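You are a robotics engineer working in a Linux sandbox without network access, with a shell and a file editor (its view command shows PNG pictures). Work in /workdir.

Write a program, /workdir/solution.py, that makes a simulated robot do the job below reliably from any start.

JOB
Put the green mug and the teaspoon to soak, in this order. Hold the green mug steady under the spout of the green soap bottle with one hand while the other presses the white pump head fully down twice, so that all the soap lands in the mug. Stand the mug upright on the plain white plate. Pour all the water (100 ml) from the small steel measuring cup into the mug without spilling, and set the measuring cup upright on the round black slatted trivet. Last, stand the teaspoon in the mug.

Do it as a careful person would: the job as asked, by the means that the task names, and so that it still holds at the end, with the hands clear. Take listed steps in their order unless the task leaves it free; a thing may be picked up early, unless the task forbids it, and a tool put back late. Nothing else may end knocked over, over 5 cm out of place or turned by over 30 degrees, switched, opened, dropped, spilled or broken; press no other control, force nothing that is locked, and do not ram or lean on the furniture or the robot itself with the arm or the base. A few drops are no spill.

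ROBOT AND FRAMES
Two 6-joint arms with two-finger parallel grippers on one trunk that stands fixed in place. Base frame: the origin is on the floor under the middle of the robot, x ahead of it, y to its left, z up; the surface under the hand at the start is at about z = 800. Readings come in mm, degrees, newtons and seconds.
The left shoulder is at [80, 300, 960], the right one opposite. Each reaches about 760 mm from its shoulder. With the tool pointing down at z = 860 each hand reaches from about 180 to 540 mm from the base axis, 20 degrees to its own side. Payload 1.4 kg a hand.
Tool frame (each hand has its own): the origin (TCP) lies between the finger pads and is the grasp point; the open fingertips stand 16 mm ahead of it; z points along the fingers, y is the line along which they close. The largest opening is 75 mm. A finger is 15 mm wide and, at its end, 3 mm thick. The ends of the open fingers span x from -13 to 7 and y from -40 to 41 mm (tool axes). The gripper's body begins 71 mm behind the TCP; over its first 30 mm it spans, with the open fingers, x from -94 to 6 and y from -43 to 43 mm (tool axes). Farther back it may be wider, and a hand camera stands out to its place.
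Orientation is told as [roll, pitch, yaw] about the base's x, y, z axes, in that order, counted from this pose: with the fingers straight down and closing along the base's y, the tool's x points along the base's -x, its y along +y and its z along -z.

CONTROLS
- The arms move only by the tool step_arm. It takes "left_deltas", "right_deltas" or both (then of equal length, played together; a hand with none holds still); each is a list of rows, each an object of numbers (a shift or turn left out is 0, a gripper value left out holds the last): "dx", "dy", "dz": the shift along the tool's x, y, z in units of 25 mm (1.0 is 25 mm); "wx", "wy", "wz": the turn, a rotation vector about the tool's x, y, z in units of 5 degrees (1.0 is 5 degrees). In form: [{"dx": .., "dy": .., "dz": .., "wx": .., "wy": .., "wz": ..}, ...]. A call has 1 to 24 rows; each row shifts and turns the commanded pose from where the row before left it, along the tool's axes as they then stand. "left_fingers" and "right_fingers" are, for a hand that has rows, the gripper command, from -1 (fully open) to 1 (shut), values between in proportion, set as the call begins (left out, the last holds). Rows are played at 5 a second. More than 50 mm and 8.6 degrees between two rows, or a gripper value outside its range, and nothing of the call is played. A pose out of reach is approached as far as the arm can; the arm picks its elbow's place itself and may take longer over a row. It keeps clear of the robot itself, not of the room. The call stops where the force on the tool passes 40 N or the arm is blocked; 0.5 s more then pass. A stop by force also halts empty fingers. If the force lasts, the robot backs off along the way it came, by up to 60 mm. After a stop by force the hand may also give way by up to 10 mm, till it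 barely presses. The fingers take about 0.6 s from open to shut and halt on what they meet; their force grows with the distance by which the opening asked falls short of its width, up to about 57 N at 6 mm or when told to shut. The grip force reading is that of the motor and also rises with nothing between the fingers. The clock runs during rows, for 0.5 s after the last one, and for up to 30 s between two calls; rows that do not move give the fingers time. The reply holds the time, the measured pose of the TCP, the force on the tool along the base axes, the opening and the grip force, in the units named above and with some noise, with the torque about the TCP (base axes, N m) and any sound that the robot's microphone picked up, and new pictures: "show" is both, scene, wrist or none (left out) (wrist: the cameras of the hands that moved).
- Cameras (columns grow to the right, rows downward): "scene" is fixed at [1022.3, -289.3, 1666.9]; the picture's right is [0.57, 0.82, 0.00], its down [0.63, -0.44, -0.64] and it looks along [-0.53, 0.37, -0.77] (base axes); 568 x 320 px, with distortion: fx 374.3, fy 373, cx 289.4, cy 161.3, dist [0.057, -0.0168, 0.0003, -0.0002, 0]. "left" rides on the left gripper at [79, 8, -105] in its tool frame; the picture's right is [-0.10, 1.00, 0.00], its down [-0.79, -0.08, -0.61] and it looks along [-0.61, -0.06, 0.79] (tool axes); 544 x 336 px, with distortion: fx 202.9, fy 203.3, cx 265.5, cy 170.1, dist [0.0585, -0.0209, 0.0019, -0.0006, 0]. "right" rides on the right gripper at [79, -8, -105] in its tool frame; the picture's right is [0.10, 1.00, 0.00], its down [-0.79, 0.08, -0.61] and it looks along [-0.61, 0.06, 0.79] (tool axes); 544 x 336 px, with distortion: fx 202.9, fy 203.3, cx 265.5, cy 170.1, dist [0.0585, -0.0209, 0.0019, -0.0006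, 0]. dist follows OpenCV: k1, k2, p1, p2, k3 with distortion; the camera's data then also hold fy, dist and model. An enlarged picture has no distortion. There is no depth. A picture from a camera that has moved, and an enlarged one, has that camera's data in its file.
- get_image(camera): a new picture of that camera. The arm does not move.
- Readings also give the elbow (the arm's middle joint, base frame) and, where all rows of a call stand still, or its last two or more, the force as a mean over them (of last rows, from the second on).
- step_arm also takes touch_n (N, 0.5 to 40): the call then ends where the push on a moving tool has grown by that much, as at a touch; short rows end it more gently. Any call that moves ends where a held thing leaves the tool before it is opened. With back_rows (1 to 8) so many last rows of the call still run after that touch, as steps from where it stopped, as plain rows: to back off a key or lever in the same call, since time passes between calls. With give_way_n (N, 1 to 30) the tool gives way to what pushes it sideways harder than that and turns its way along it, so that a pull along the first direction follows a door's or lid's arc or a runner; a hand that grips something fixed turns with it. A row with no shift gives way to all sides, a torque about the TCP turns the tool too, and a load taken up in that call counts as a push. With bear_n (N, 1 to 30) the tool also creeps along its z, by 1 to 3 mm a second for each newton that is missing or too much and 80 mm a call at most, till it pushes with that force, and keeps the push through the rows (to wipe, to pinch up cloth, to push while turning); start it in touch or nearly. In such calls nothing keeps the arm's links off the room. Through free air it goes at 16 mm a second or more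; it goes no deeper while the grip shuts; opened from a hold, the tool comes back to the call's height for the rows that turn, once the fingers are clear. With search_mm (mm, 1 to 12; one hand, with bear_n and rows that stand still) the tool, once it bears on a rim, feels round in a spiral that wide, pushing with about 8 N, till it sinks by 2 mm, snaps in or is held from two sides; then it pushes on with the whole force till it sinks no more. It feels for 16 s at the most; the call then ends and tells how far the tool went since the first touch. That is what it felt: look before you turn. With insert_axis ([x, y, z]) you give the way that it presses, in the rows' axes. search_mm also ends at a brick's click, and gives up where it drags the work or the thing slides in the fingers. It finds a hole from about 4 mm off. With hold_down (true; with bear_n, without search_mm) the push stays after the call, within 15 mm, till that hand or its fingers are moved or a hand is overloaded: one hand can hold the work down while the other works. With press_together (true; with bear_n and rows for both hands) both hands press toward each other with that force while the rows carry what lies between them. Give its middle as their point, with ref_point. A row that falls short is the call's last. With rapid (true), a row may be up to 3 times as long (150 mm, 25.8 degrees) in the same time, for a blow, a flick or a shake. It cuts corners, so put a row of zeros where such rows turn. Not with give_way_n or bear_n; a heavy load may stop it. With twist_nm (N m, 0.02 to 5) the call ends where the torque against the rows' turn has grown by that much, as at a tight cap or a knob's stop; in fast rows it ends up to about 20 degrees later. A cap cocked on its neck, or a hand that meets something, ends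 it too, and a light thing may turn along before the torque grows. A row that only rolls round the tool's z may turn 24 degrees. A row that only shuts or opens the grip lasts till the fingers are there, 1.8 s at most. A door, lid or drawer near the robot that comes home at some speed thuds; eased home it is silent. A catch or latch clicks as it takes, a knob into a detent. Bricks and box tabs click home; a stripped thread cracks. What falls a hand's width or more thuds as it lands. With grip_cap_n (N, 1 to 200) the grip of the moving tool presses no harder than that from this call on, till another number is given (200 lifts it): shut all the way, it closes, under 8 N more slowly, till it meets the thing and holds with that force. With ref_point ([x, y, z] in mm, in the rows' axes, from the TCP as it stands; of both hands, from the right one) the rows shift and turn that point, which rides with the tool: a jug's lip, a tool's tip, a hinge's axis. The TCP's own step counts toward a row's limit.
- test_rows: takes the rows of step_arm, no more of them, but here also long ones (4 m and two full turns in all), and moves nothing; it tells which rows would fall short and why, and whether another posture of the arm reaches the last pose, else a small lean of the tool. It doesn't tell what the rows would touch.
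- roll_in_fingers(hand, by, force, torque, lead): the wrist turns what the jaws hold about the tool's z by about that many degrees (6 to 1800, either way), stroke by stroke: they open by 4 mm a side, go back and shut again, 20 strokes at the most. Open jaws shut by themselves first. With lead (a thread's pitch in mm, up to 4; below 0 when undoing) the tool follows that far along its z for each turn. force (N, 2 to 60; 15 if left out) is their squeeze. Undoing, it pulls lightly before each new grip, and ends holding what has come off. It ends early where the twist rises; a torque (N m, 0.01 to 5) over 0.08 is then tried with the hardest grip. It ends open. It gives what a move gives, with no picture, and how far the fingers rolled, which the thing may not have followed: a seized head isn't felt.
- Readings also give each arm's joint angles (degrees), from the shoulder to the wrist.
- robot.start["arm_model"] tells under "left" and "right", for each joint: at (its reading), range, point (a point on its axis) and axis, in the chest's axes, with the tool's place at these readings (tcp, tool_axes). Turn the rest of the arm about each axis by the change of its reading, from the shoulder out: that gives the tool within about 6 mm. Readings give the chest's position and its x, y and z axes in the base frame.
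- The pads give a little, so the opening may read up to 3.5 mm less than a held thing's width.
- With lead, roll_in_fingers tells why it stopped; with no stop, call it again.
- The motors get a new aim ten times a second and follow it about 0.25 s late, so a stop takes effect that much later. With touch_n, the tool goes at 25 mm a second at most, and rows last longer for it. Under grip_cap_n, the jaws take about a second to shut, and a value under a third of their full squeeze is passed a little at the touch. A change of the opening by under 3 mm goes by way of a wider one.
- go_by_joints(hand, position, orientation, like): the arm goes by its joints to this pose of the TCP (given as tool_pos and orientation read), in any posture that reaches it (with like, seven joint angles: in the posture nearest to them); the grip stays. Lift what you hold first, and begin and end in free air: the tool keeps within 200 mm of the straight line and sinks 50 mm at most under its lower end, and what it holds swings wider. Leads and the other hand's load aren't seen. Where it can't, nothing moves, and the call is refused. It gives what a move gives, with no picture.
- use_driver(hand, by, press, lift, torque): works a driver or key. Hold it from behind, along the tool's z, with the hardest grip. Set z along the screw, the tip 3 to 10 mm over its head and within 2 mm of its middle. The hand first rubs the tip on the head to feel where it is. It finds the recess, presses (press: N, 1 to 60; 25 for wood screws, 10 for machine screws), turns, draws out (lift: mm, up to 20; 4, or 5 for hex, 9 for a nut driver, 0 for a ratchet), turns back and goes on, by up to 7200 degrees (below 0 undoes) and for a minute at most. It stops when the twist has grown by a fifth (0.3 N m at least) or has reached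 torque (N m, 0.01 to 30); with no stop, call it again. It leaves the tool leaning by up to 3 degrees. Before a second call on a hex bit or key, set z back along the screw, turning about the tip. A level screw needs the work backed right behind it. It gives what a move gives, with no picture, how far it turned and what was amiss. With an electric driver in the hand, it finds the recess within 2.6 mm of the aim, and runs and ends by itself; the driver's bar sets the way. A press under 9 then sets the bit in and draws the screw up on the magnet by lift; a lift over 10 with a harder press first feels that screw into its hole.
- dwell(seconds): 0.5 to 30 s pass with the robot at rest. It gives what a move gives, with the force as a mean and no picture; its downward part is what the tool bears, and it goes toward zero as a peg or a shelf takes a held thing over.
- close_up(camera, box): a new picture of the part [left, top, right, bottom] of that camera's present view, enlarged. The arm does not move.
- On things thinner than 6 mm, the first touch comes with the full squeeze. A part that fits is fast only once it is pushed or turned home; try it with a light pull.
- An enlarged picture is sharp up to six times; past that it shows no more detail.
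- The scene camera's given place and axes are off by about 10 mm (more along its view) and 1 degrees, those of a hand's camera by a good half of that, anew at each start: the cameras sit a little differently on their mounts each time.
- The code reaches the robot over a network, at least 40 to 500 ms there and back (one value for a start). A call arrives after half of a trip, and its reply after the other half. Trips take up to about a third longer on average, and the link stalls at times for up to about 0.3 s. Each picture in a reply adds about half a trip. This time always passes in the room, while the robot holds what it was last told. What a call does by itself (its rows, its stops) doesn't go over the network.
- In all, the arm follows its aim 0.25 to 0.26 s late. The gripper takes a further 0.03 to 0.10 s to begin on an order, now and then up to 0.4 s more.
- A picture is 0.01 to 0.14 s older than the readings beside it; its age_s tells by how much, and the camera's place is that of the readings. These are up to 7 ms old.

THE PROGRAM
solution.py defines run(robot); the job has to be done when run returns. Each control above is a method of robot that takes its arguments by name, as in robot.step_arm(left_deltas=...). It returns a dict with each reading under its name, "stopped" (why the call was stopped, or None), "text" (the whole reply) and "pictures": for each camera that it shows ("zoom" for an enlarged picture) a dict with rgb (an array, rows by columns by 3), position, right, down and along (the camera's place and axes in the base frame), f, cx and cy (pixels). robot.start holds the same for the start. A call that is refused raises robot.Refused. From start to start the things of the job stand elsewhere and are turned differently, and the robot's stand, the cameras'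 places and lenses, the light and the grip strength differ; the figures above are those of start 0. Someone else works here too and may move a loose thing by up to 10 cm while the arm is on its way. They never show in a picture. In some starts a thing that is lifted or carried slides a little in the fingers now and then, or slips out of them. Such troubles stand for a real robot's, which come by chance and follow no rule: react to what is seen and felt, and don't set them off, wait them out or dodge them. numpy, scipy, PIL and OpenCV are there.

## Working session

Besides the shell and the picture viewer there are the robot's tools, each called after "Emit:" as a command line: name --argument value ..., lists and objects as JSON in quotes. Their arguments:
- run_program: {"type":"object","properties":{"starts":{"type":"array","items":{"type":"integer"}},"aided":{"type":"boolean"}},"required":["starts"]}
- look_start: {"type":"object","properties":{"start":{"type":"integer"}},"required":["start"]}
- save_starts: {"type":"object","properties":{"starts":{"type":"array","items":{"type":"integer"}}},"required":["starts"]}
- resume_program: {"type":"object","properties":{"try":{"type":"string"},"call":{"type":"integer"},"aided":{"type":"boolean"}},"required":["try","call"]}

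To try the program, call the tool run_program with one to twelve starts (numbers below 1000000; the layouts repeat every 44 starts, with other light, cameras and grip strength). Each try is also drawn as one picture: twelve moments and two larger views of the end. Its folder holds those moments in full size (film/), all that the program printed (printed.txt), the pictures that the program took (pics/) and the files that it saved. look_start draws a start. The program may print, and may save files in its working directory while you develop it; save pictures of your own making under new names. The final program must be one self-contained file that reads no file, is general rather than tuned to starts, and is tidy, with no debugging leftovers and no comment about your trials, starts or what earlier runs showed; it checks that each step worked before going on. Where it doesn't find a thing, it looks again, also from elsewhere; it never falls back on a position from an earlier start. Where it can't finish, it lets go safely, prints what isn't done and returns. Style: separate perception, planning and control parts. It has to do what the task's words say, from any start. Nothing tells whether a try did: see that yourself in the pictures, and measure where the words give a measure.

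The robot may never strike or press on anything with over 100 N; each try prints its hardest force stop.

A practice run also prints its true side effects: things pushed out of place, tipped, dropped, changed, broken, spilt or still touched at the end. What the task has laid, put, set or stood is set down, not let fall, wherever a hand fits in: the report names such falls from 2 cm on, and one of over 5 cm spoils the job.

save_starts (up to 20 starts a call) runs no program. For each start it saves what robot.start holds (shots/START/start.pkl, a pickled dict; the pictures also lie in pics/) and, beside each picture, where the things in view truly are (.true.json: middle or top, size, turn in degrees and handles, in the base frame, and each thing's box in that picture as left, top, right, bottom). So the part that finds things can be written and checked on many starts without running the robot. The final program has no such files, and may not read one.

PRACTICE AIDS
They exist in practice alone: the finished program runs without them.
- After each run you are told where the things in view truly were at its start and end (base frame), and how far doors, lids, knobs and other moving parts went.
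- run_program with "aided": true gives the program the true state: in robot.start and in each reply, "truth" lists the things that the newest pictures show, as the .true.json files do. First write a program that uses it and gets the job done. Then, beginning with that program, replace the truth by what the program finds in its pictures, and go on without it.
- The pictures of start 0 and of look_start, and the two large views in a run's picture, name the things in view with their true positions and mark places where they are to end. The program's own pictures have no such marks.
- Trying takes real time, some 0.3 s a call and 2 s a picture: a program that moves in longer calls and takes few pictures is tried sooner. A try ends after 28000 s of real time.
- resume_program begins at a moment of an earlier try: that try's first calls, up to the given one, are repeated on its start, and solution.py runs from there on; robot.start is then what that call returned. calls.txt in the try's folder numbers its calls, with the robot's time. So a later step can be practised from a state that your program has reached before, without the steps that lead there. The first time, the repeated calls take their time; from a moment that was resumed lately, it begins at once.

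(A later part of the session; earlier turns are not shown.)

```bash
cd /workdir; sed -n 300,600p src/c_planning.py
```

```text
        return abs(self.sag()) > 12.0 or (carry(self.hold, FINGERTIP) - carry(self.meant, FINGERTIP))[2] > 8.0

    def touchdown(self, radius):
        """The tool's poses, from a vessel's seat, as its lowest edge lands and as it stands.

        A vessel that has sagged lands askew, and its seat turns it back between the fingers.
        """
        resting, foot = self.hold @ shift(PINCH) @ turn("y", -self.sag()) @ shift(-PINCH), arc(radius, 0.0)
        hanging = carry(resting @ inverse(self.hold), foot)
        return shift((foot - hanging)[hanging[:, 2].argmin()]) @ resting, resting


def mug_grasps():
    handle = [Grasp(pointing([64, 0, 68], 180, tilt), 44, (9, 19), cost) for tilt, cost in ((32, 0.3), (45, 0), (58, 0))]
    handle += [Grasp(pointing([68, 0, 68], 180, 67), 44, (9, 19), 0.3)]
    handle += [Grasp(pointing([66, 0, 66], 0, tilt), 44, (9, 19), 1.0) for tilt in (0, 15)]
    return handle + [Grasp(pointing(37 * direction(azimuth) + 88 * UP, azimuth + way, tilt), 34, (2, 16), cost)
                     for azimuth in np.arange(60.0, 301.0, 30.0) for way in (90, -90)
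                     for tilt, cost in ((15, 1.0), (32, 0.7), (45, 0.5), (58, 0.7))]


def cup_grasps():
    """The jaws take the flat handle by its edges, as deep between them as the hand's camera clears the table."""
    return [Grasp(pointing([along, 0, height], heading, tilt), 44, (13, 22), cost) for along, height, heading, tilt, cost in
            ((78, 42, 180, 0, 0.4), (76, 42, 180, 15, 0.2), (74, 42, 180, 28, 0), (72, 42, 180, 40, 0), (72, 42, 180, 50, 0),
             (88, 42, 180, 50, 0.3), (88, 43, 180, 56, 0.4), (88, 49, 180, 59, 1.0),
             (66, 42, 0, 0, 0.4), (66, 42, 0, 15, 0.4), (66, 42, 0, 28, 0.4), (68, 43, 0, 40, 0.6))]


def spoon_grasps():
    """The fingertips go down to the table. Jaws may slope the more, the higher the handle lies where they take it."""
    grasps = []
    for along, steepest, cost in ((72.0, 9.0, 0.0), (86.0, 6.0, 0.3), (48.0, 24.0, 0.3)):
        slope, skew = combinations(np.linspace(-steepest, steepest, 5), (0, 10, -10, 20, -20))
        wobbles = raised(shift([along, 0, 0]), 0.18 * np.abs(slope)) @ turn("z", skew) @ turn("x", slope) @ shift([-along, 0, 0])
        for heading, tilt in zip(*combinations((0, 180), (0, 15, 30, 43))):
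            hold = pointing([along, 0, 0], heading, tilt) @ shift([-6.0 * min(tilt / 15.0, 1.0), 0, -16])
            grasps.append(Grasp(hold, 26, (0.6, 10), cost, wobbles, 1.5 * (slope / steepest) ** 2 + (skew / 18.0) ** 2))
    return grasps


def spoon_holds(grasp, width):
    """Poses of the spoon in the tool's frame: flat as it lay or, between narrow jaws, rolled onto either edge."""
    if width > 3.3:
        return inverse(grasp.meant)[None]
    along = carry(grasp.meant, [0.0, 0.0, 16.0])[0]
    heights = np.interp([along - 6.0, along, along + 6.0], SPOON_HANDLE[:, 0], SPOON_HANDLE[:, 2])
    gripped = shift([along, 0.0, heights[1]]) @ turn("y", np.degrees(np.arctan2(heights[0] - heights[2], 12.0)))
    rolled = shift([along, 0.0, max(heights[1] - 2.0, 5.0)]) @ turn("y", 7.0) @ turn("x", [90.0, -90.0]) @ inverse(gripped)
    return inverse(grasp.meant) @ rolled


GRASPS = {"mug": mug_grasps(), "cup": cup_grasps(), "spoon": spoon_grasps()}


@dataclass
class Station:
    """The ways in which a held thing can do one step: for each, a few of its poses and a cost."""
    name: str
    paths: np.ndarray
    costs: np.ndarray
    meets: tuple = ()
    lets_go: bool = True

    def holds(self, grasp):
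        """The holds on the way and at its end. The spoon is laid on the table as it was taken, however it has turned since."""
        if self.lets_go and self.name != "spoon":
            return grasp.touchdown(SOLIDS[self.name].drums[0][0])
        return 2 * [grasp.meant if self.lets_go and not self.meets else grasp.hold]

    def rate(self, space, grasp):
        opening, (first, last) = grasp.opening if self.lets_go else grasp.widths[1], self.holds(grasp)
        tools = np.concatenate([self.paths[:, :-1] @ first, self.paths[:, -1:] @ last], 1)
        return self.costs + space.strain(tools, opening, load_beads(self.name, last), self.meets)

    def only(self, way):
        return Station(self.name, self.paths[[way]], np.zeros(1), self.meets, self.lets_go)


def seat_station(belief, name, support):
    """Stand a thing on a support, near its middle and with its handle away from the spoon."""
    centre = belief.pose(support)[:3, 3]
    limit = {"plate": 22.0, "trivet": 40.0}[support]
    homeward = [azimuth_of(arm_root(side) - centre) for side in SIDES]
    places = np.vstack([np.zeros(3)] + [share * limit * direction(way) for way in homeward for share in (0.5, 1.0)])
    place, yaw = combinations(range(len(places)), np.arange(0.0, 360.0, 15.0))
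    offsets = places[place.astype(int)]
    seats = standing(*(centre + offsets)[:, :2].T, yaw, TABLE_Z + PROFILES[support][1][0])
    costs = 0.8 * (length(offsets) / limit) ** 2
    if "spoon" in belief.anchor:
        handle_ends = carry(seats, SOLIDS[name].beads[:, :3].max(0))
        costs += 8.0 * shortfall(length((handle_ends - carry(belief.pose("spoon"), [70.0, 0.0, 0.0]))[:, :2]), 150.0)
    return Station(name, descents(seats), costs, (support,))


def spare_station(belief, space, name):
    """Lay a thing down on bare table, to take it up in another way."""
    spots = space.table.spots()
    room = np.minimum(space.table.room(spots), space.gaps(np.c_[spots, np.full((len(spots), 2), [TABLE_Z + 15.0, 0.0])]) + 15.0)
    distances = np.array([length(spots - arm_root(side)[:2]) for side in SIDES])
    able = (room > 68.0) & (np.abs(shoulder_distance(spots) - 450.0) < 190.0)
    spots = spots[able][peaks(spots[able], -distances.max(0)[able], 55.0, 9 if name == "mug" else 14)]
    spot, yaw = combinations(range(len(spots)), np.arange(0.0, 360.0, 30.0 if name == "mug" else 15.0))
    seats = standing(*spots[spot.astype(int)].T, yaw)
    if name == "spoon":
        seats = seats @ shift([-50.0, 0, 0])
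        seats = seats[space.table.room(carry(seats, np.array([SPOON_TIP, SPOON_HANDLE[-1]]))).min(1) > 35.0]
    return Station(name, descents(seats), np.zeros(len(seats)))


def pouring(mug, angles, heading, lip, swing):
    """Poses of the cup as it tips, with its lip close over the middle of the mug."""
    tip, past_middle = np.radians(np.clip(angles, 0.1, 90.0)), 3.0
    height = MUG_HEIGHT + 9.0 + np.minimum(CUP_HEIGHT * np.cos(tip), (MUG_RADIUS + past_middle) / np.tan(tip))
    heading = heading + swing * np.asarray(angles) / 100.0
    return (shift(mug[:3, 3] + past_middle * direction(heading) + np.multiply.outer(height, UP)) @ turn("z", heading)
            @ turn("y", angles) @ turn("z", -lip) @ shift(-CUP_RADIUS * direction(lip) - CUP_HEIGHT * UP))


class PourStation(Station):
    LAST_ANGLE, LIFT = 104.0, 15.0
    WAYS = np.array(combinations(np.arange(0.0, 360.0, 15.0), (70, 90, 110, 130, 155, 180, 205, 230, 250, 270, 290), (0, 35, -35))).T

    def __init__(self, belief):
        angles = np.linspace(0.0, self.LAST_ANGLE, 5)
        paths = pouring(belief.pose("mug"), angles, *self.WAYS.T[..., None])
        paths = np.concatenate([raised(paths[:, :1], self.LIFT), paths], 1)
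        super().__init__("cup", paths, 0.4 * np.abs(self.WAYS[:, 2]) / 35.0, ("mug",), False)


def spoon_station(belief):
    """Lower the spoon into the mug, bowl first, leaning a little or not at all."""
    lean, toward, spin, drop = combinations((0, 11, 22), np.arange(0.0, 360.0, 45.0), np.arange(0.0, 360.0, 20.0), (3, 13))
    lean, toward, spin, drop = (values[(lean > 0) | (toward == 0)] for values in (lean, toward, spin, drop))
    tips = belief.pose("mug")[:3, 3] + np.outer(MUG_FLOOR + drop, UP) - 0.62 * lean[:, None] * direction(toward)
    attitudes = turn("z", toward) @ turn("y", lean - 90.0) @ turn("x", spin) @ shift(-SPOON_TIP)
    above = belief.pose("mug")[:3, 3] + (MUG_HEIGHT + 22.0) * UP
    mouth = belief.pose("mug")[:3, 3] + (MUG_HEIGHT - 35.0) * UP
    paths = np.stack([shift(above) @ attitudes, shift(mouth) @ attitudes, shift(tips) @ attitudes], 1)
    return Station("spoon", paths, 0.5 * (lean / 22.0) ** 2 + 0.08 * drop, ("mug", "plate"))


def soap_paths(belief):
    """Poses of the mug before the spout and under it, and their costs."""
    bottle = belief.pose("bottle")
    aside, height, yaw = combinations((0, 8, -8, 15, -15), (24, 13), np.arange(0.0, 360.0, 12.0))
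    holds = bottle @ standing(87.0, aside, yaw, height)
    return np.stack([shift(15.0 * bottle[:3, 0] + 5.0 * UP) @ holds, holds], 1), (aside / 11.0) ** 2 + 0.8 * (height < 20)


def press_paths(belief):
    """Tool poses with the fingertips over the pump head, on it, and at the end of its stroke."""
    top = carry(belief.pose("bottle"), PUMP_TOP)
    ways = combinations(np.arange(0.0, 360.0, 6.0), (20, 35, 48, 58, 66, 74, 82, 90), (0, 6), (0, 20, -20))
    heading, tilt, short, roll = ways
    steep = (short == 0) & (roll == 0) & (heading % 12 == 0)
    heading, tilt, short, roll = (values[(tilt > 80) | (tilt > 70) & (short == 0) | steep] for values in ways)
    touch = pointing(top - short[:, None] * direction(heading), heading, tilt) @ turn("z", roll) @ shift(-FINGERTIP)
    costs = ((tilt - 50.0) / 35.0) ** 2 + 0.3 * short + 0.04 * np.abs(roll)
    return np.stack([raised(touch, 25.0), touch, raised(touch, -PUMP_STROKE)], 1), costs


def pressing_aim(joints, side, share=1.0):
    """The command under which the soft joints press the fingertips down."""
    return joints + joint_sag(joints, side, FINGERTIP, share * PUMP_FORCE)


def coarse(parts):
    """Fewer beads for the parts of an arm, in one list."""
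    return np.vstack([part[..., ::3 if part.shape[-2] > 12 else 1, :].reshape(-1, 4) for part in parts])


@dataclass
class Press:
    """One of the press_paths, with the beads that the arm sweeps through, and those of its command."""
    way: int
    cost: float
    body: np.ndarray
    command: np.ndarray

    def cost_beside(self, body, command):
        """The cost beside the other arm. The robot keeps the commands of its arms apart too."""
        gaps = np.array([sphere_gap(body, self.body).min() - 8.0, sphere_gap(command, self.command).min() + 2.0])
        return self.cost + (3.0 * shortfall(gaps, 40.0) + 0.5 * np.maximum(-gaps, 0.0)).sum() if gaps.min() > -5.0 else np.inf


def holder_beads(space, joints, grasp):
    """An arm with the mug in its hand as it truly stands, and the arm as it is commanded."""
    mug = move_beads(space.tool(joints), load_beads("mug", grasp.hold))
    return coarse(space.arm(joints, grasp.widths[1]) + [mug[:24], mug[24:36], mug[36:-2]]), coarse(arm_parts(joints, space.side, grasp.widths[1]))


class SoapStation(Station):
    """Hold the mug under the nozzle in such a way that the other hand can press the pump."""

    def __init__(self, planner):
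        bottle = planner.belief.pose("bottle")
        super().__init__("mug", *soap_paths(planner.belief), (), False)
        self.stream = move_beads(bottle, beads([NOZZLE, NOZZLE - 60.0 * UP], 7, 4))
        self.presses = {side: self._presses(planner, side) for side in SIDES}

    @staticmethod
    def _presses(planner, side):
        space = planner.space(side, without=("bottle", "mug"), other_arm=False)
        paths, costs = press_paths(planner.belief)
        costs = costs + space.strain(paths, 2.0) + 2.0 * np.nan_to_num(np.abs(space.joints(paths[:, -1])[:, 4])) / 90.0
        able, presses = np.flatnonzero(np.isfinite(costs)), []
        marks = carry(paths[able, 1], np.array([-WRIST_TO_TCP, CAMERA_STALK[-1, :3]])).reshape(-1, 6)
        for way in able[peaks(marks, -costs[able], 18.0, 70)]:
            joints = space.joints(paths[way])
            aims = pressing_aim(joints[-1], side, np.linspace(0.0, 1.0, 6))
            if joint_room(aims).min() > 1.0:
                presses.append(Press(way, costs[way], coarse(space.arm(joints[::2], 2.0)), coarse(arm_parts(aims, side, 2.0))))
        return presses

    def rate(self, space, grasp):
        costs, presses = super().rate(space, grasp), self.presses[other_side(space.side)]
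        totals = np.full(len(costs), np.inf)
        for way in np.argsort(costs)[:40 * bool(presses)]:
            if costs[way] + presses[0].cost >= totals.min() + 0.3:
                break
            joints = space.joints(self.paths[way, -1] @ grasp.hold)
            if sphere_gap(np.vstack(space.arm(joints, grasp.widths[1])), self.stream).min() > 12.0:
                holder = holder_beads(space, joints, grasp)
                for press in presses:
                    if costs[way] + press.cost < min(totals[way], totals.min() + 1.5):
                        totals[way] = min(totals[way], costs[way] + press.cost_beside(*holder))
        return totals


class Planner:
    """Chooses hands, grasps and places so that all the steps left for a thing can be done."""

    REGRASP = 3.0

    def __init__(self, belief, table):
        self.belief, self.table = belief, table
        self.letdowns = Counter()

    def space(self, side, **options):
        return Space(self.belief, self.table, side, **options)

    def _spaces(self, name):
        return {side: self.space(side, without=(name,), hollow=("mug",), other_arm=False) for side in SIDES}

    def _costs_ahead(self, name, stations, holds, spare=None):
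        """What all steps cost from each hold on: if the next move is the first step, and if it is to lay the thing down."""
        spaces, picking = self._spaces(name), np.array([grasp.cost + self.letdowns[side, grasp] for side, grasp in holds])
        if spare is not None:
            placing = np.array([spare.rate(spaces[side], grasp) for side, grasp in holds]).reshape(len(holds), -1)
        ahead, lying = np.zeros(len(holds)), None
        for station in stations[::-1]:
            doing = ahead + [station.rate(spaces[side], grasp).min() if np.isfinite(cost) else np.inf
                             for (side, grasp), cost in zip(holds, ahead)]
            ahead = doing
            for _ in range(0 if spare is None else 2):
                lying = self.REGRASP + (placing + (picking + ahead)[:, None]).min(0)
                ahead = np.minimum(doing, (placing + lying).min(1, initial=np.inf))
        return ahead, doing, None if spare is None else placing + lying

    def picks(self, name, stations):
        """Ways to take a thing up, the best first, as (side, grasp, tool pose)."""
        spaces, pose, options = self._spaces(name), self.belief.pose(name), []
        holds = [(side, grasp) for side in SIDES for grasp in GRASPS[name]]
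        supports = () if on_table(pose) else tuple(PROFILES)
        for side, grasp in holds:
            tools = grasp.approaches(pose)
            costs = grasp.cost + grasp.wobble_costs + spaces[side].strain(descents(tools), grasp.opening, ignore=supports)
            options.append((costs.min() + self.letdowns[side, grasp], tools[costs.argmin()]))
        taking = np.array([cost for cost, _ in options])
        able, totals = np.flatnonzero(np.isfinite(taking)), np.full(len(holds), np.inf)
        totals[able] = taking[able] + self._costs_ahead(name, stations, [holds[i] for i in able])[0]
        if len(able) and totals.min() > taking.min() + self.REGRASP + 1.5 * len(stations):
            totals = taking + self._costs_ahead(name, stations, holds, spare_station(self.belief, spaces["left"], name))[0]
        self.totals = np.sort(totals)  # dev-only
        return [(*holds[i], options[i][1]) for i in np.argsort(totals) if np.isfinite(totals[i])]

    def works(self, station, side, grasp):
        return np.isfinite(station.rate(self._spaces(station.name)[side], grasp)).any()

    def next_station(self, name, stations, side, grasp):
        """Where a held thing goes next, and what each way of that station costs."""
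        space = self._spaces(name)[side]
        direct = self._costs_ahead(name, stations, [(side, grasp)])[0][0]
        self.totals = [direct]  # dev-only
        if direct > self.REGRASP + 1.5 * len(stations):
            spare = spare_station(self.belief, space, name)
            holds = [(side, replace(grasp, cost=np.inf))] + [(hand, other) for hand in SIDES for other in GRASPS[name]]
            _, doing, laying = self._costs_ahead(name, stations, holds, spare)
            if laying[0].min(initial=np.inf) < doing[0] - 0.5:
                return spare, laying[0]
        return stations[0], stations[0].rate(space, grasp)
```

```bash
cd /workdir; cat src/a_geometry.py; cat src/a_models.py; ls runs | tail -30
```

```text
"""Soak a mug and a teaspoon: soap, plate, water, trivet, spoon.

The file has five parts: geometry, perception, planning, control and the job itself.
Lengths are in mm, angles in degrees, forces in N. Poses are 4x4 matrices in the base frame.
"""
from collections import Counter
from contextlib import suppress
from dataclasses import dataclass, field, replace

import cv2
import numpy as np
from scipy.spatial.distance import cdist
from scipy.spatial.transform import Rotation

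# ======================================================================================
# GEOMETRY: poses, the arms, the things of the job
# ======================================================================================

TABLE_Z = 800.0
SIDES = ("left", "right")
SIGN = {"left": 1.0, "right": -1.0}
UP = np.array([0.0, 0.0, 1.0])


class Trouble(Exception):
    """A step did not work out; it may be tried again."""


class GiveUp(Exception):
    """The job cannot be finished."""


def other_side(side):
    return "right" if side == "left" else "left"


def wrap(angle):
    return (np.asarray(angle) + 180.0) % 360.0 - 180.0


def length(vectors):
    return np.linalg.norm(vectors, axis=-1)


def direction(azimuth):
    """Horizontal unit vectors."""
    a = np.radians(azimuth)
    return np.stack([np.cos(a), np.sin(a), np.zeros_like(a)], -1)


def azimuth_of(vectors):
    return np.degrees(np.arctan2(vectors[..., 1], vectors[..., 0]))


def shift(offset):
    offset = np.asarray(offset, float)
    result = np.tile(np.eye(4), offset.shape[:-1] + (1, 1))
    result[..., :3, 3] = offset
    return result


def turn(axis, angle):
    """Turn about the x, y or z axis."""
    angle = np.radians(np.asarray(angle, float))
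    i, j = {"x": (1, 2), "y": (2, 0), "z": (0, 1)}[axis]
    result = np.tile(np.eye(4), angle.shape + (1, 1))
    result[..., i, i] = result[..., j, j] = np.cos(angle)
    result[..., j, i] = np.sin(angle)
    result[..., i, j] = -np.sin(angle)
    return result


def twist(six):
    """Pose from a shift and a rotation vector."""
    six = np.asarray(six, float)
    result = shift(six[..., :3])
    matrices = Rotation.from_rotvec(np.radians(six[..., 3:]).reshape(-1, 3)).as_matrix()
    result[..., :3, :3] = matrices.reshape(six.shape[:-1] + (3, 3))
    return result


def untwist(poses):
    """Shift and rotation vector of a pose."""
    vectors = Rotation.from_matrix(poses[..., :3, :3].reshape(-1, 3, 3)).as_rotvec()
    return np.concatenate([poses[..., :3, 3], np.degrees(vectors).reshape(poses.shape[:-2] + (3,))], -1)


def inverse(poses):
    result = np.zeros_like(poses)
    result[..., :3, :3] = np.swapaxes(poses[..., :3, :3], -1, -2)
    result[..., :3, 3] = -(result[..., :3, :3] @ poses[..., :3, 3:])[..., 0]
    result[..., 3, 3] = 1.0
    return result


def carry(poses, points):
    """Points given in a frame, seen from the frame's parent."""
    points = np.asarray(points, float)
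    if points.ndim == 1:
        return poses[..., :3, :3] @ points + poses[..., :3, 3]
    return points @ np.swapaxes(poses[..., :3, :3], -1, -2) + poses[..., None, :3, 3]


def standing(x, y, yaw=0.0, z=TABLE_Z):
    """Pose of a thing that stands upright."""
    x, y, yaw, z = np.broadcast_arrays(x, y, yaw, z)
    return shift(np.stack([x, y, z], -1)) @ turn("z", yaw)


def yaw_of(poses):
    return azimuth_of(poses[..., :3, 0])


def lean_of(poses):
    return np.degrees(np.arccos(np.clip(poses[..., 2, 2], -1.0, 1.0)))


def on_table(pose):
    return pose[2, 3] < TABLE_Z + 4.0 and lean_of(pose) < 3.0


def stood_up(poses, level):
    """Where things with these poses stand once they are let go on a level."""
    return standing(poses[..., 0, 3], poses[..., 1, 3], yaw_of(poses), level)


def between(first, last, count):
    """Evenly spaced poses on the straight way from one pose to another."""
    return first @ twist(np.linspace(0.0, 1.0, count)[:, None] * untwist(inverse(first) @ last))


# ---- The arm. Joints: base yaw, shoulder, elbow, wrist pitch, wrist side, roll. ----

FINGERS_DOWN = np.diag([-1.0, 1.0, -1.0, 1.0])
UPPER_ARM = 264.0
FOREARM = np.array([245.0, 0.0, 60.0])
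SHOULDER_OFFSET = 20.0
WRIST_LINK = 74.0
WRIST_TO_TCP = np.array([44.0, 0.0, 166.3])
JOINT_LOW = np.array([-130.0, -86.0, 16.0, -87.0, -87.0, -117.0])
JOINT_HIGH = np.array([130.0, 116.0, 173.0, 87.0, 87.0, 117.0])
STIFFNESS = np.array([80.0, 80.0, 80.0, 10.0, 10.0, 10.0])
DEADBAND = np.array([0.2, 0.55, 0.48, 0.4, 0.4, 0.35])


def arm_root(side):
    return np.array([60.0, 300.0 * SIGN[side], 960.0])


def pointing(position, heading, tilt):
    """Tool pose whose fingers close level and tilt from straight down toward a heading."""
    return shift(position) @ turn("z", heading) @ turn("y", -np.asarray(tilt, float)) @ FINGERS_DOWN


def link_poses(joints, side):
    """Frames of the six joints, and the tool's."""
    q = np.moveaxis(np.asarray(joints, float), -1, 0)
    base = shift(arm_root(side)) @ turn("z", q[0])
    upper = base @ shift([SHOULDER_OFFSET, 0, 0]) @ turn("y", q[1])
    fore = upper @ shift([0, 0, UPPER_ARM]) @ turn("y", q[2] - 90.0)
    pitch = fore @ shift(FOREARM) @ turn("y", q[3] - 90.0)
    wrist = pitch @ shift([0, 0, -WRIST_LINK]) @ turn("x", q[4])
    roll = wrist @ turn("z", q[5])
    return base, upper, fore, pitch, wrist, roll, roll @ FINGERS_DOWN @ shift(WRIST_TO_TCP)


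def forward(joints, side):
    return link_poses(joints, side)[-1]


def backward(poses, side):
    """Joint angles for tool poses; NaN where the wrist is out of reach."""
    wrist = carry(poses, -WRIST_TO_TCP) - arm_root(side)
    yaw = azimuth_of(wrist)
    hand = turn("z", -yaw) @ poses @ FINGERS_DOWN
    pitch = np.arctan2(hand[..., 0, 2], hand[..., 2, 2])
    sideways = np.degrees(np.arcsin(np.clip(-hand[..., 1, 2], -1.0, 1.0)))
    roll = np.degrees(np.arctan2(hand[..., 1, 0], hand[..., 1, 1]))
    out = length(wrist[..., :2]) - SHOULDER_OFFSET + WRIST_LINK * np.sin(pitch)
    up = wrist[..., 2] + WRIST_LINK * np.cos(pitch)
    fore = length(FOREARM)
    cosine = (out ** 2 + up ** 2 - UPPER_ARM ** 2 - fore ** 2) / (2.0 * UPPER_ARM * fore)
    bend = np.arccos(np.where(np.abs(cosine) <= 1.0, cosine, np.nan))
    shoulder = np.degrees(np.arctan2(out, up) - np.arctan2(fore * np.sin(bend), UPPER_ARM + fore * np.cos(bend)))
    elbow = np.degrees(bend + np.arctan2(FOREARM[2], FOREARM[0]))
    return np.stack([yaw, shoulder, elbow, wrap(np.degrees(pitch) + 180.0 - shoulder - elbow), sideways, roll], -1)


def joint_room(joints):
    """Degrees left to the nearest joint limit; negative where there is no solution."""
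    room = np.minimum(joints - JOINT_LOW, JOINT_HIGH - joints).min(-1)
    return np.where(np.isnan(room), -99.0, room)


def joint_sag(joints, side, point, weight):
    """How far the soft joints give under a weight that hangs at a point of the tool."""
    *frames, tool = link_poses(joints, side)
    where = carry(tool, point)
    torques = [(np.cross(where - frame[..., :3, 3], -UP) * frame[..., :3, axis]).sum(-1)
               for frame, axis in zip(frames, (2, 1, 1, 1, 0, 2))]
    return np.degrees(np.stack(torques, -1) / 1000.0 / STIFFNESS) * np.asarray(weight)[..., None]


def read_joints(reply, side):
    rotation = Rotation.from_euler("xyz", reply[side + "_orientation"], degrees=True)
    tool = twist(np.r_[reply[side + "_tool_pos"], np.degrees(rotation.as_rotvec())]) @ FINGERS_DOWN
    joints = backward(tool, side)
    if np.isnan(joints).any() or joints[2] < 30.0:
        a, sign = reply[side + "_joint angles"], SIGN[side]
        joints = np.array([-sign * a[0], a[1], a[3], a[4], sign * (a[5] - 90.0), sign * a[6]])
    return joints
from a_geometry import *  # dev-only

# ---- Solids: upright drums (radius, bottom, top) and beads (x, y, z, radius). ----


def spaced(points, count):
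    """Evenly spaced points on a line through the given ones."""
    points = np.asarray(points, float)
    way = np.r_[0.0, np.cumsum(length(np.diff(points, axis=0)))]
    return np.stack([np.interp(np.linspace(0.0, way[-1], count), way, column) for column in points.T], -1)


def beads(points, count, radius):
    return np.c_[spaced(points, count), np.full(count, float(radius))]


def arc(radius, height, first=-180.0, last=180.0):
    return radius * direction(np.linspace(first, last, 73)) + height * UP


def move_beads(poses, spheres):
    centres = carry(poses, spheres[..., :3])
    return np.concatenate([centres, np.broadcast_to(spheres[..., 3:], centres.shape[:-1] + (1,))], -1)


def finger_beads(opening, sign):
    ridges = (beads([(4, 2, 14), (4, 2, -64)], 6, 2), beads([(-5, 2, 14), (-58, 4, -42), (-92, 4, -54)], 8, 2),
              beads([(3, 5, -12), (3, 22, -54), (3, 22, -64)], 5, 3), beads([(-28, 8, -12), (-57, 16, -43), (-91, 21, -60)], 4, 3))
    return (np.vstack(ridges) + [0, opening / 2.0, 0, 0]) * [1, sign, 1, 1]


PALM = np.vstack([beads([(-6, y, -78), (-82, y, -78)], 4, 14) for y in (-31, 0, 31)])
MOTOR = beads([(-44, 0, -108), (-44, 0, -166)], 3, 34)
CAMERA_STALK = np.vstack([beads([(0, 0, -117), (56, 0, -117)], 4, 12), [(84, 0, -113, 23)]])
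LIMBS = ((4, beads([(0, 0, 20), (0, 0, 74)], 2, 42)), (2, beads([(0, 0, 0), (60, 0, 60)], 2, 46)),
         (2, beads([(95, 0, 60), (215, 0, 60)], 4, 36)), (1, beads([(0, 0, 60), (0, 0, 225)], 4, 42)))
FINGERTIP, PINCH = np.array([5.0, 0.0, 15.0]), np.array([0.0, 0.0, 8.0])
BEAM_MIDDLE, BEAM_HALF = np.array([40.0, 0.0, 755.0]), np.array([120.0, 435.0, 100.0])
MAST = (-35.0, 0.0, 30.0, 850.0, 2000.0)


def hand_parts(opening):
    """The convex parts of a hand, in its tool frame."""
    return [finger_beads(opening, 1), finger_beads(opening, -1), PALM, MOTOR, CAMERA_STALK]


def arm_parts(joints, side, opening):
    """The convex parts of a hand and its arm."""
    frames = link_poses(joints, side)
    return ([move_beads(frames[-1], part) for part in hand_parts(opening)]
            + [move_beads(frames[link], part) for link, part in LIMBS])


@dataclass
class Solid:
    drums: tuple = ()
    beads: np.ndarray = field(default_factory=lambda: np.zeros((0, 4)))

    def parts(self):
        """The convex parts, each as beads."""
        drums = [np.vstack([beads(arc(radius, height), 13, 0)[1:] for height in (bottom, (bottom + top) / 2, top)])
                 for radius, bottom, top in self.drums]
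        return drums + ([self.beads] if len(self.beads) else [])

    def filled(self):
        """All the beads, with big ones that fill the drums."""
        cores = [(0.0, 0.0, height, size) for radius, bottom, top in self.drums
                 for size in [min(radius, (top - bottom) / 2.0)] for height in (bottom + size, top - size)]
        return np.vstack(self.parts() + cores)


# Each thing's frame: origin under its axis (the spoon's: under its bowl), x toward its handle or spout.
MUG_RADIUS, MUG_HEIGHT, MUG_FLOOR = 39.0, 95.0, 6.0
CUP_RADIUS, CUP_HEIGHT = 39.0, 52.0
MUG_HANDLE = np.array([(42, 0, 80), (54, 0, 82), (65, 0, 76), (71, 0, 65), (71, 0, 52), (65, 0, 37), (54, 0, 25), (42, 0, 18)])
SPOON_HANDLE = np.array([(22, 0, 10), (37, 0, 13), (52, 0, 12), (72, 0, 7.2), (95, 0, 3.2), (116, 0, 2.8)])
SPOON_TIP = np.array([-23.0, 0.0, 8.0])
PUMP_TOP, NOZZLE = np.array([0.0, 0.0, 176.0]), np.array([71.0, 0.0, 153.0])
PUMP_STROKE = 13.0
CARRIED = ("mug", "cup", "spoon")
# The upper faces of the supports: radii, and the heights at them.
PROFILES = {"plate": ((0.0, 62.0, 100.0), (6.5, 6.5, 19.0)), "trivet": ((0.0, 90.0), (18.0, 18.0))}

SOLIDS = {
    "mug": Solid(((MUG_RADIUS, 0, MUG_HEIGHT),), beads(MUG_HANDLE, 8, 8)),
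    "cup": Solid(((CUP_RADIUS, 0, CUP_HEIGHT),), beads([(48, 0, 49), (117, 0, 49)], 6, 10)),
    "spoon": Solid((), np.vstack([beads(SPOON_HANDLE, 8, 4), beads([(-10, 0, 6), (10, 0, 6)], 2, 13)])),
    "bottle": Solid(((40, 0, 108), (17, 108, 176)), beads([(20, 0, 168), (71, 0, 168), (71, 0, 157)], 8, 4)),
    "plate": Solid(((100, 0, 20),)),
    "trivet": Solid(((90, 0, 18),)),
    "roll": Solid(((56, 0, 230),)),
    "jug": Solid(((62, 0, 145),)),
}
037_start113
037_start114
037_start115
037_start34
037_start71
037_start99
038_start100
038_start106
038_start109
038_start113
038_start115
038_start116
038_start117
038_start118
038_start119
038_start120
038_start60
038_start63
039_start109
039_start115
039_start121
039_start122
039_start123
039_start124
039_start125
039_start126
039_start127
039_start128
039_start129
039_start130
```

```bash
cd /workdir; cat tools/lg.sh; cat exp/devhooks.py; cat exp/replay.py; ls runs/039_start127 | head -20; cat runs/039_start127/printed.txt | head -30; cat runs/039_start122/printed.txt | head; cat runs/039_start123/printed.txt | head; cat runs/039_start124/printed.txt | head -20
```

```text
#!/bin/bash
# lg.sh rundir from to [s]   (s: with steps)
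f=/workdir/runs/$1/log.txt
if [ -n "$4" ]; then cat $f; else grep -v "  step " $f; fi | awk -v a=$2 -v b=$3 '$1+0>=a && $1+0<=b' | sed -E 's/ +/ /g; s/(roll|jug|trivet):[^ ]* ?//g' | cut -c1-${W:-210}
# ---- dev hooks (logging only) ----
import time as _time, traceback as _tb, os as _os, pickle as _pk
np.set_printoptions(precision=1,suppress=True,linewidth=220)
_LOG=None;_BL=[];_HELD=set();_TR={};_N=[0];_CLK=[0.]
def _p(*a): print('%6.1f'%_CLK[0],*a,file=_LOG,flush=True)
_NAMES={'mug':'mug','cup':'measuring cup','spoon':'teaspoon','plate':'side plate','trivet':'trivet','bottle':'soap bottle'}
_CEN={'mug':(19,0,47.5),'cup':(43.5,0,26),'spoon':(47,0,7),'plate':(0,0,10),'trivet':(0,0,9),'bottle':(0,0,66)}
def _err(B,name):
    t=_TR.get(_NAMES.get(name))
    if t is None or name not in B.anchor: return ''
    P=B.pose(name);e=carry(P,_CEN[name])-t['centre']
    return 'err%s y%d tilt %d/%s'%(e.round().astype(int),wrap(yaw_of(P)+180*(name=='spoon')-t['yaw']) if name in('mug','cup','spoon') else 0,lean_of(P),t.get('tilt'))
class _Proxy:
    def __init__(s,r): s._r=r;s.start=r.start;s.Refused=r.Refused;s._note(r.start)
    def _note(s,r):
        if 'clock' in r: _CLK[0]=r['clock']
        for t in r.get('truth') or ():
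            o=_TR.get(t['name']);_TR[t['name']]=t
            if o and _BL and _LOG and t['name']!='soap pump':
                d=np.subtract(t['centre'],o['centre']);n={v:k for k,v in _NAMES.items()}.get(t['name'])
                if (length(d)>2.5 or abs(wrap(t.get('yaw',0)-o.get('yaw',0)))>3) and n not in _BL[0].holder and n not in _HELD: _p('MOVED',t['name'],d,wrap(t.get('yaw',0)-o.get('yaw',0)))
            if _BL: _HELD.discard({v:k for k,v in _NAMES.items()}.get(t['name']))
        if _BL: _HELD.update(_BL[0].holder)
    def __getattr__(s,k):
        f=getattr(s._r,k)
        def g(**kw):
            r=f(**kw);s._note(r)
            if k=='step_arm':
                sd='left' if 'left_deltas' in kw else 'right'
                _p('      step',sd[0],len(kw[sd+'_deltas']),np.array(r[sd+'_tool_pos']),'w',r[sd+'_gripper_width'],'F',np.array(r[sd+'_contact_force']),r['stopped'] or '',*[l for l in r['text'].split('\n') if 'sound' in l.lower() or 'short' in l.lower() or 'heard' in l.lower()])
            return r
        return g
def _wrap(cls,name,after=None,before=None):
    f=getattr(cls,name)
    def g(self,*a,**k):
        if before: before(self,*a,**k)
        r=f(self,*a,**k)
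        if after: after(self,r,*a,**k)
        return r
    setattr(cls,name,g)
def _draw(view,S):
    sc=1 if view.size[0]>700 else 1.5
    im=cv2.resize(view.rgb,None,fx=sc,fy=sc,interpolation=cv2.INTER_CUBIC);B=S.belief
    for name in B.anchor:
        eye=S._hide_others(view,name);o=Outline.of(name);px,nr,dp,fc=view.project(o,(eye@B.pose(name))[None])
        seen=view.cover[view.cells(px[0])]>dp[0]
        for p,n,f,m,s,d in zip(px[0],nr[0],fc[0],o.marks,seen,dp[0]):
            if not f or d<20 or abs(p).max()>5000: continue
            p=(p+.5)*sc-.5;t=np.array([-n[1],n[0]])*1.5*sc
            if m[7]==0: cv2.line(im,tuple(np.int32((p-t)*16)),tuple(np.int32((p+t)*16)),(255,0,0) if s else (0,0,255),1,cv2.LINE_AA,4)
    _N[0]+=1;cv2.imwrite('v%03d.jpg'%_N[0],im[...,::-1],[cv2.IMWRITE_JPEG_QUALITY,88]);return _N[0]
_FITS={}
def _see_before(S,view,name,shifted=None,fits=None): S.last=None
def _see_after(S,r,view,name,shifted=None,fits=None):
    if shifted is None: _FITS.setdefault(name,[]).append('-' if S.last is None else '%s%.2f/%.1f/%d'%({True:'',False:'F',None:'?'}[r],S.last.fit,S.last.share,S.last.surprise))
_wrap(Sight,'see',_see_after,_see_before)
def _track_after(S,r,view,*a):
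    _p('   view',_draw(view,S),view.camera,' '.join('%s:%s'%(k,','.join(v)) for k,v in _FITS.items() if set(v)!={'-'}),list(S.turn_votes) or '');_FITS.clear()
def _track_before(S,view,names=Sight.ORDER,steady=()):
    _pk.dump(dict(belief=S.belief.__dict__,table=None,camera=view.camera,png=cv2.imencode('.png',view.rgb)[1],f=view.f,centre=view.centre,blank=np.packbits(view.blank),names=names,steady=steady,votes=S.turn_votes,truth=_TR,n=_N[0]+1,t=_CLK[0]),open('track%03d.pkl'%(_N[0]+1),'wb'))
_wrap(Sight,'track_all',_track_after,_track_before)
_wrap(Sight,'find',lambda S,r,view,name,*a:_p('   find',view.camera,name,r,'%.2f/%.1f'%(S.first.fit,S.first.share) if hasattr(S,'first') else '',_err(S.belief,name)))
_wrap(Sight,'choose_hold',lambda S,r,views,*a:_p('   hold',[_draw(v,S) for v in views],r,np.round(np.array(S.results)*100),_err(S.belief,'spoon')))
def _ss(S,r,view):
    _p('  spoon_stands',view.camera,r,'%.2f/%.1f'%(S.last.fit,S.last.share));_pk.dump((view.rgb,view.f,view.centre,inverse(S.belief.camera(view.camera))@S.belief.pose('mug')),open('stands%d.pkl'%_N[0],'wb'))
_wrap(Sight,'spoon_stands',_ss)
_wrap(Scout,'check',lambda s,r,side,names:_p('  check',side,r,*['| %s %s'%(n,_err(s.belief,n)) for n in names]))
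def _surv(s,r):
    _BL[:]=[s.belief]
    for n in s.belief.anchor: _p('  have',n,s.belief.pose(n)[:2,3],'%d'%yaw_of(s.belief.pose(n)),n in s.sure,_err(s.belief,n))
    for sd in SIDES: _p('  cal',sd,s.belief._part((sd,'offset'),None),s.belief._part((sd,'base'),None)[:3])
    tb=s.sight.table;cv2.imwrite('table.png',np.uint8(np.dstack([tb.inside*120,np.minimum(tb._room*2,255),(tb._clutter==0)*255]))[::-1,::-1])
_wrap(Scout,'survey',_surv)
_wrap(Scout,'look_at',before=lambda s,p,e:_p('look_at',p))
_wrap(Router,'route',lambda s,r,a,b:_p('    route',s.space.side,None if r is None else len(r),'m%d'%s.margin,'gaps',s.end_gaps,'to',b))
def _weight(s):
    u=s._sag(s.joints,1.0);return float(u@(s.joints-s.aim+s.lead)/(u@u))
Arm.weight=_weight
_wrap(Arm,'settle',lambda s,r,*a:_p('    settled',s.side,'miss %.1f W %.1f'%(s.miss(),s.weight())))
_wrap(Job,'reach_over',lambda s,r,name,st:_p('PICK',name,r[0],GRASPS[name].index(r[1]),s.planner.totals[:3],untwist(r[2]@inverse(r[1].meant))[3:]))
_wrap(Job,'bring',lambda s,r,side,st,c,*a:_p('BROUGHT',st.name,type(st).__name__,st.meets,r,'%.1f'%c[r or 0]))
_wrap(Job,'on_pump',lambda s,r,side,touch:_p('  on_pump',r,carry(s.belief.tool(side),FINGERTIP)-carry(touch,FINGERTIP),'tilt %d'%(180-lean_of(touch))))
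def _rec(s):
    _p('RECOVER',_N[0]);_pk.dump((s.belief.__dict__,s.sight.table.__dict__),open('belief%d.pkl'%_N[0],'wb'))
_wrap(Job,'recover',before=_rec)
_oi=Trouble.__init__
def _ti(self,*a): _p('TROUBLE',*a);_oi(self,*a)
Trouble.__init__=_ti
_run=run
def run(robot):
    global _LOG
    cv2.setNumThreads(1);_LOG=open('log.txt','w');t0=_time.process_time()
    try: _run(_Proxy(robot))
    except Exception: _tb.print_exc(file=_LOG);print('CRASH',_tb.format_exc()[-400:])
    _p('cpu',_time.process_time()-t0);_LOG.close()
from ptest import *
from c_planning import *
import pickle,glob
def load(run,n):
    b,t=pickle.load(open(f'/workdir/runs/{run}/belief{n}.pkl','rb'))
    B=Belief.__new__(Belief);B.__dict__.update(b);T=Table();T.__dict__.update(t);return B,T,Planner(B,T)
belief24.pkl
belief26.pkl
belief28.pkl
belief30.pkl
belief32.pkl
belief34.pkl
belief36.pkl
belief38.pkl
calls.txt
film
film.png
log.txt
pics
printed.txt
solution.py
table.png
track001.pkl
track002.pkl
track003.pkl
track004.pkl
soap in the mug: something holds the right hand up
soap in the mug: something holds the right hand up
soap in the mug: something holds the right hand up
soap in the mug: something holds the right hand up
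soap in the mug: something holds the right hand up
soap in the mug: something holds the right hand up
soap in the mug: something holds the right hand up
soap in the mug: something holds the right hand up
soap in the mug: something holds the right hand up
Giving up: something holds the right hand up
clearing the right hand: something holds the right hand up
Not done: soap in the mug, mug on the plate, water in the mug, measuring cup on the trivet, teaspoon in the mug
water in the mug: the left arm does not reach
water in the mug: there is no place for the cup
water in the mug: there is no place for the cup
water in the mug: there is no place for the cup
water in the mug: there is no place for the cup
water in the mug: there is no place for the cup
water in the mug: there is no place for the cup
water in the mug: there is no place for the cup
water in the mug: there is no place for the cup
Giving up: there is no place for the cup
soap in the mug: the right arm was stopped: stopped in row 12 (right hand): the held thing left the tool; the commanded pose is now the measured one
Giving up: the mug was not found
Not done: soap in the mug, mug on the plate, water in the mug, measuring cup on the trivet, teaspoon in the mug
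water in the mug: the cup is no longer in the fingers
water in the mug: the cup is gone from its place
water in the mug: no hand gets at the cup
Giving up: the cup was not found
Not done: water in the mug, measuring cup on the trivet, teaspoon in the mug
```

```bash
cd /workdir; grep -n "PICK\|BROUGHT\|TROUBLE\|route" runs/039_start127/log.txt | head -40 | cut -c1-200; echo; grep -n "out of reach" runs/039_start127/log.txt | head -5 | cut -c1-500; grep -l "out of reach" runs/03[5-9]*/log.txt
```

```text
12:  31.4     route left 1 m26 gaps [38.4 60. ] to [ 39.  -33.7 100.5  68.2  -2.9  -2.9]
14:  34.8     route right 1 m26 gaps [38.4 60. ] to [-39.  -33.7 100.5  68.2   2.9   2.9]
24:  39.8     route left 1 m26 gaps [60.  38.6] to [ 18.2 -17.7  94.1  79.6   0.7   1.6]
27:  64.8     route left 1 m26 gaps [41. 41.] to [ -4.8 -19.7  95.3  80.4  -2.1  -4.8]
30:  69.9     route left 1 m26 gaps [37.4 37.4] to [-35.9 -14.8  92.1  78.7  -1.7  -3.7]
33:  75.0     route left 1 m26 gaps [38.1 60. ] to [ 39.  -33.7 100.5  68.2  -2.9  -2.9]
35:  80.3     route right 1 m26 gaps [60.  38.6] to [-18.2 -17.7  94.1  79.6  -0.7  -1.6]
38:  84.5     route right 1 m26 gaps [38.4 38.4] to [  4.8 -19.7  95.3  80.4   2.1   4.8]
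41:  90.1     route right 1 m26 gaps [39.2 39.3] to [ 35.9 -14.8  92.1  78.7   1.7   3.7]
44:  95.3     route right 1 m26 gaps [39.6 60. ] to [-39.  -33.7 100.5  68.2   2.9   2.9]
58: 121.5     route right 2 m26 gaps [60.  21.2] to [ 51.   -4.4 123.8  61.4 -31.9 -93.6]
65: 133.9 PICK mug right 0 [2.7 3.4 3.4] [ 0. -0. -0.]
88: 160.6     route right 2 m26 gaps [44.4 22.8] to [ -4.3  10.5 113.3  55.2  34.5  84.7]
96: 177.6 BROUGHT mug SoapStation () 7 2.4
105: 186.8 TROUBLE something holds the right hand up
107: 186.8     route right 1 m26 gaps [ 7.7 22.7] to [ -4.8  10.3 113.8  54.6  34.9  85. ]
109: 188.9 BROUGHT mug SoapStation () 7 2.5
118: 198.7 TROUBLE something holds the right hand up
120: 198.7     route right 1 m26 gaps [ 7.6 22.7] to [ -4.8  10.3 113.7  54.9  35.1  85.5]
122: 200.9 BROUGHT mug SoapStation () 7 2.5
131: 210.7 TROUBLE something holds the right hand up
133: 210.7     route right 1 m26 gaps [ 7.7 22.7] to [ -4.8  10.2 113.9  54.5  34.9  85.3]
135: 212.7 BROUGHT mug SoapStation () 7 2.5
144: 222.3 TROUBLE something holds the right hand up
146: 222.3     route right 1 m26 gaps [ 7.7 22.7] to [ -5.   10.3 113.8  54.7  35.2  85.6]
148: 224.3 BROUGHT mug SoapStation () 7 2.5
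157: 233.9 TROUBLE something holds the right hand up
159: 233.9     route right 1 m26 gaps [ 7.7 22.7] to [ -4.9  10.3 113.8  54.7  35.   85.6]
161: 235.8 BROUGHT mug SoapStation () 7 2.5
170: 245.3 TROUBLE something holds the right hand up
172: 245.3     route right 1 m26 gaps [ 7.7 22.7] to [ -4.9  10.4 113.7  54.9  35.1  85.7]
174: 247.6 BROUGHT mug SoapStation () 7 2.5
183: 256.9 TROUBLE something holds the right hand up
185: 256.9     route right 1 m26 gaps [ 7.7 22.7] to [ -4.9  10.4 113.7  54.8  35.1  85.6]
187: 258.9 BROUGHT mug SoapStation () 7 2.5
196: 268.4 TROUBLE something holds the right hand up
198: 268.4     route right 1 m26 gaps [ 7.6 22.6] to [ -4.9  10.4 113.7  54.9  35.   85.6]
200: 270.4 BROUGHT mug SoapStation () 7 2.5
209: 279.9 TROUBLE something holds the right hand up
210: 279.9     route right 3 m26 gaps [ 7.6 39.5] to [ 70.3   4.7 114.6  34.9 -20.3 -38.4]

90: 171.0       step r 23 [ 245.4 -187.3  925.8] w 13.6 F [1.6 4.9 0.2]  right hand out of reach, approached as far as the arm can: row 4 (row 4: the arm would meet the robot's body; short by 2.0 mm and 3.0 degrees)
94: 176.5       step r 10 [ 245.5 -187.3  925.9] w 13.6 F [1.4 4.7 0.2]  right hand out of reach, approached as far as the arm can: row 4 (row 4: the arm would meet the robot's body; short by 4.0 mm and 3.0 degrees)
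95: 177.6       step r 7 [ 245.5 -187.3  925.9] w 13.6 F [2.6 4.7 0.1]  right hand out of reach, approached as far as the arm can: row 1 (row 1: the arm would meet the robot's body; short by 4.0 mm and 1.0 degrees)
100: 183.1       step r 5 [ 245.6 -187.4  925.9] w 13.6 F [1.5 5.1 0.2]  right hand out of reach, approached as far as the arm can: row 2 (row 2: the arm would meet the robot's body; short by 3.0 mm and 0.0 degrees)
101: 184.5       step r 18 [ 245.6 -187.4  925.9] w 13.6 F [ 2.3  4.5 -0.4]  right hand out of reach, approached as far as the arm can: row 2 (row 2: the arm would meet the robot's body; short by 5.0 mm and 1.0 degrees)
runs/039_start127/log.txt
```

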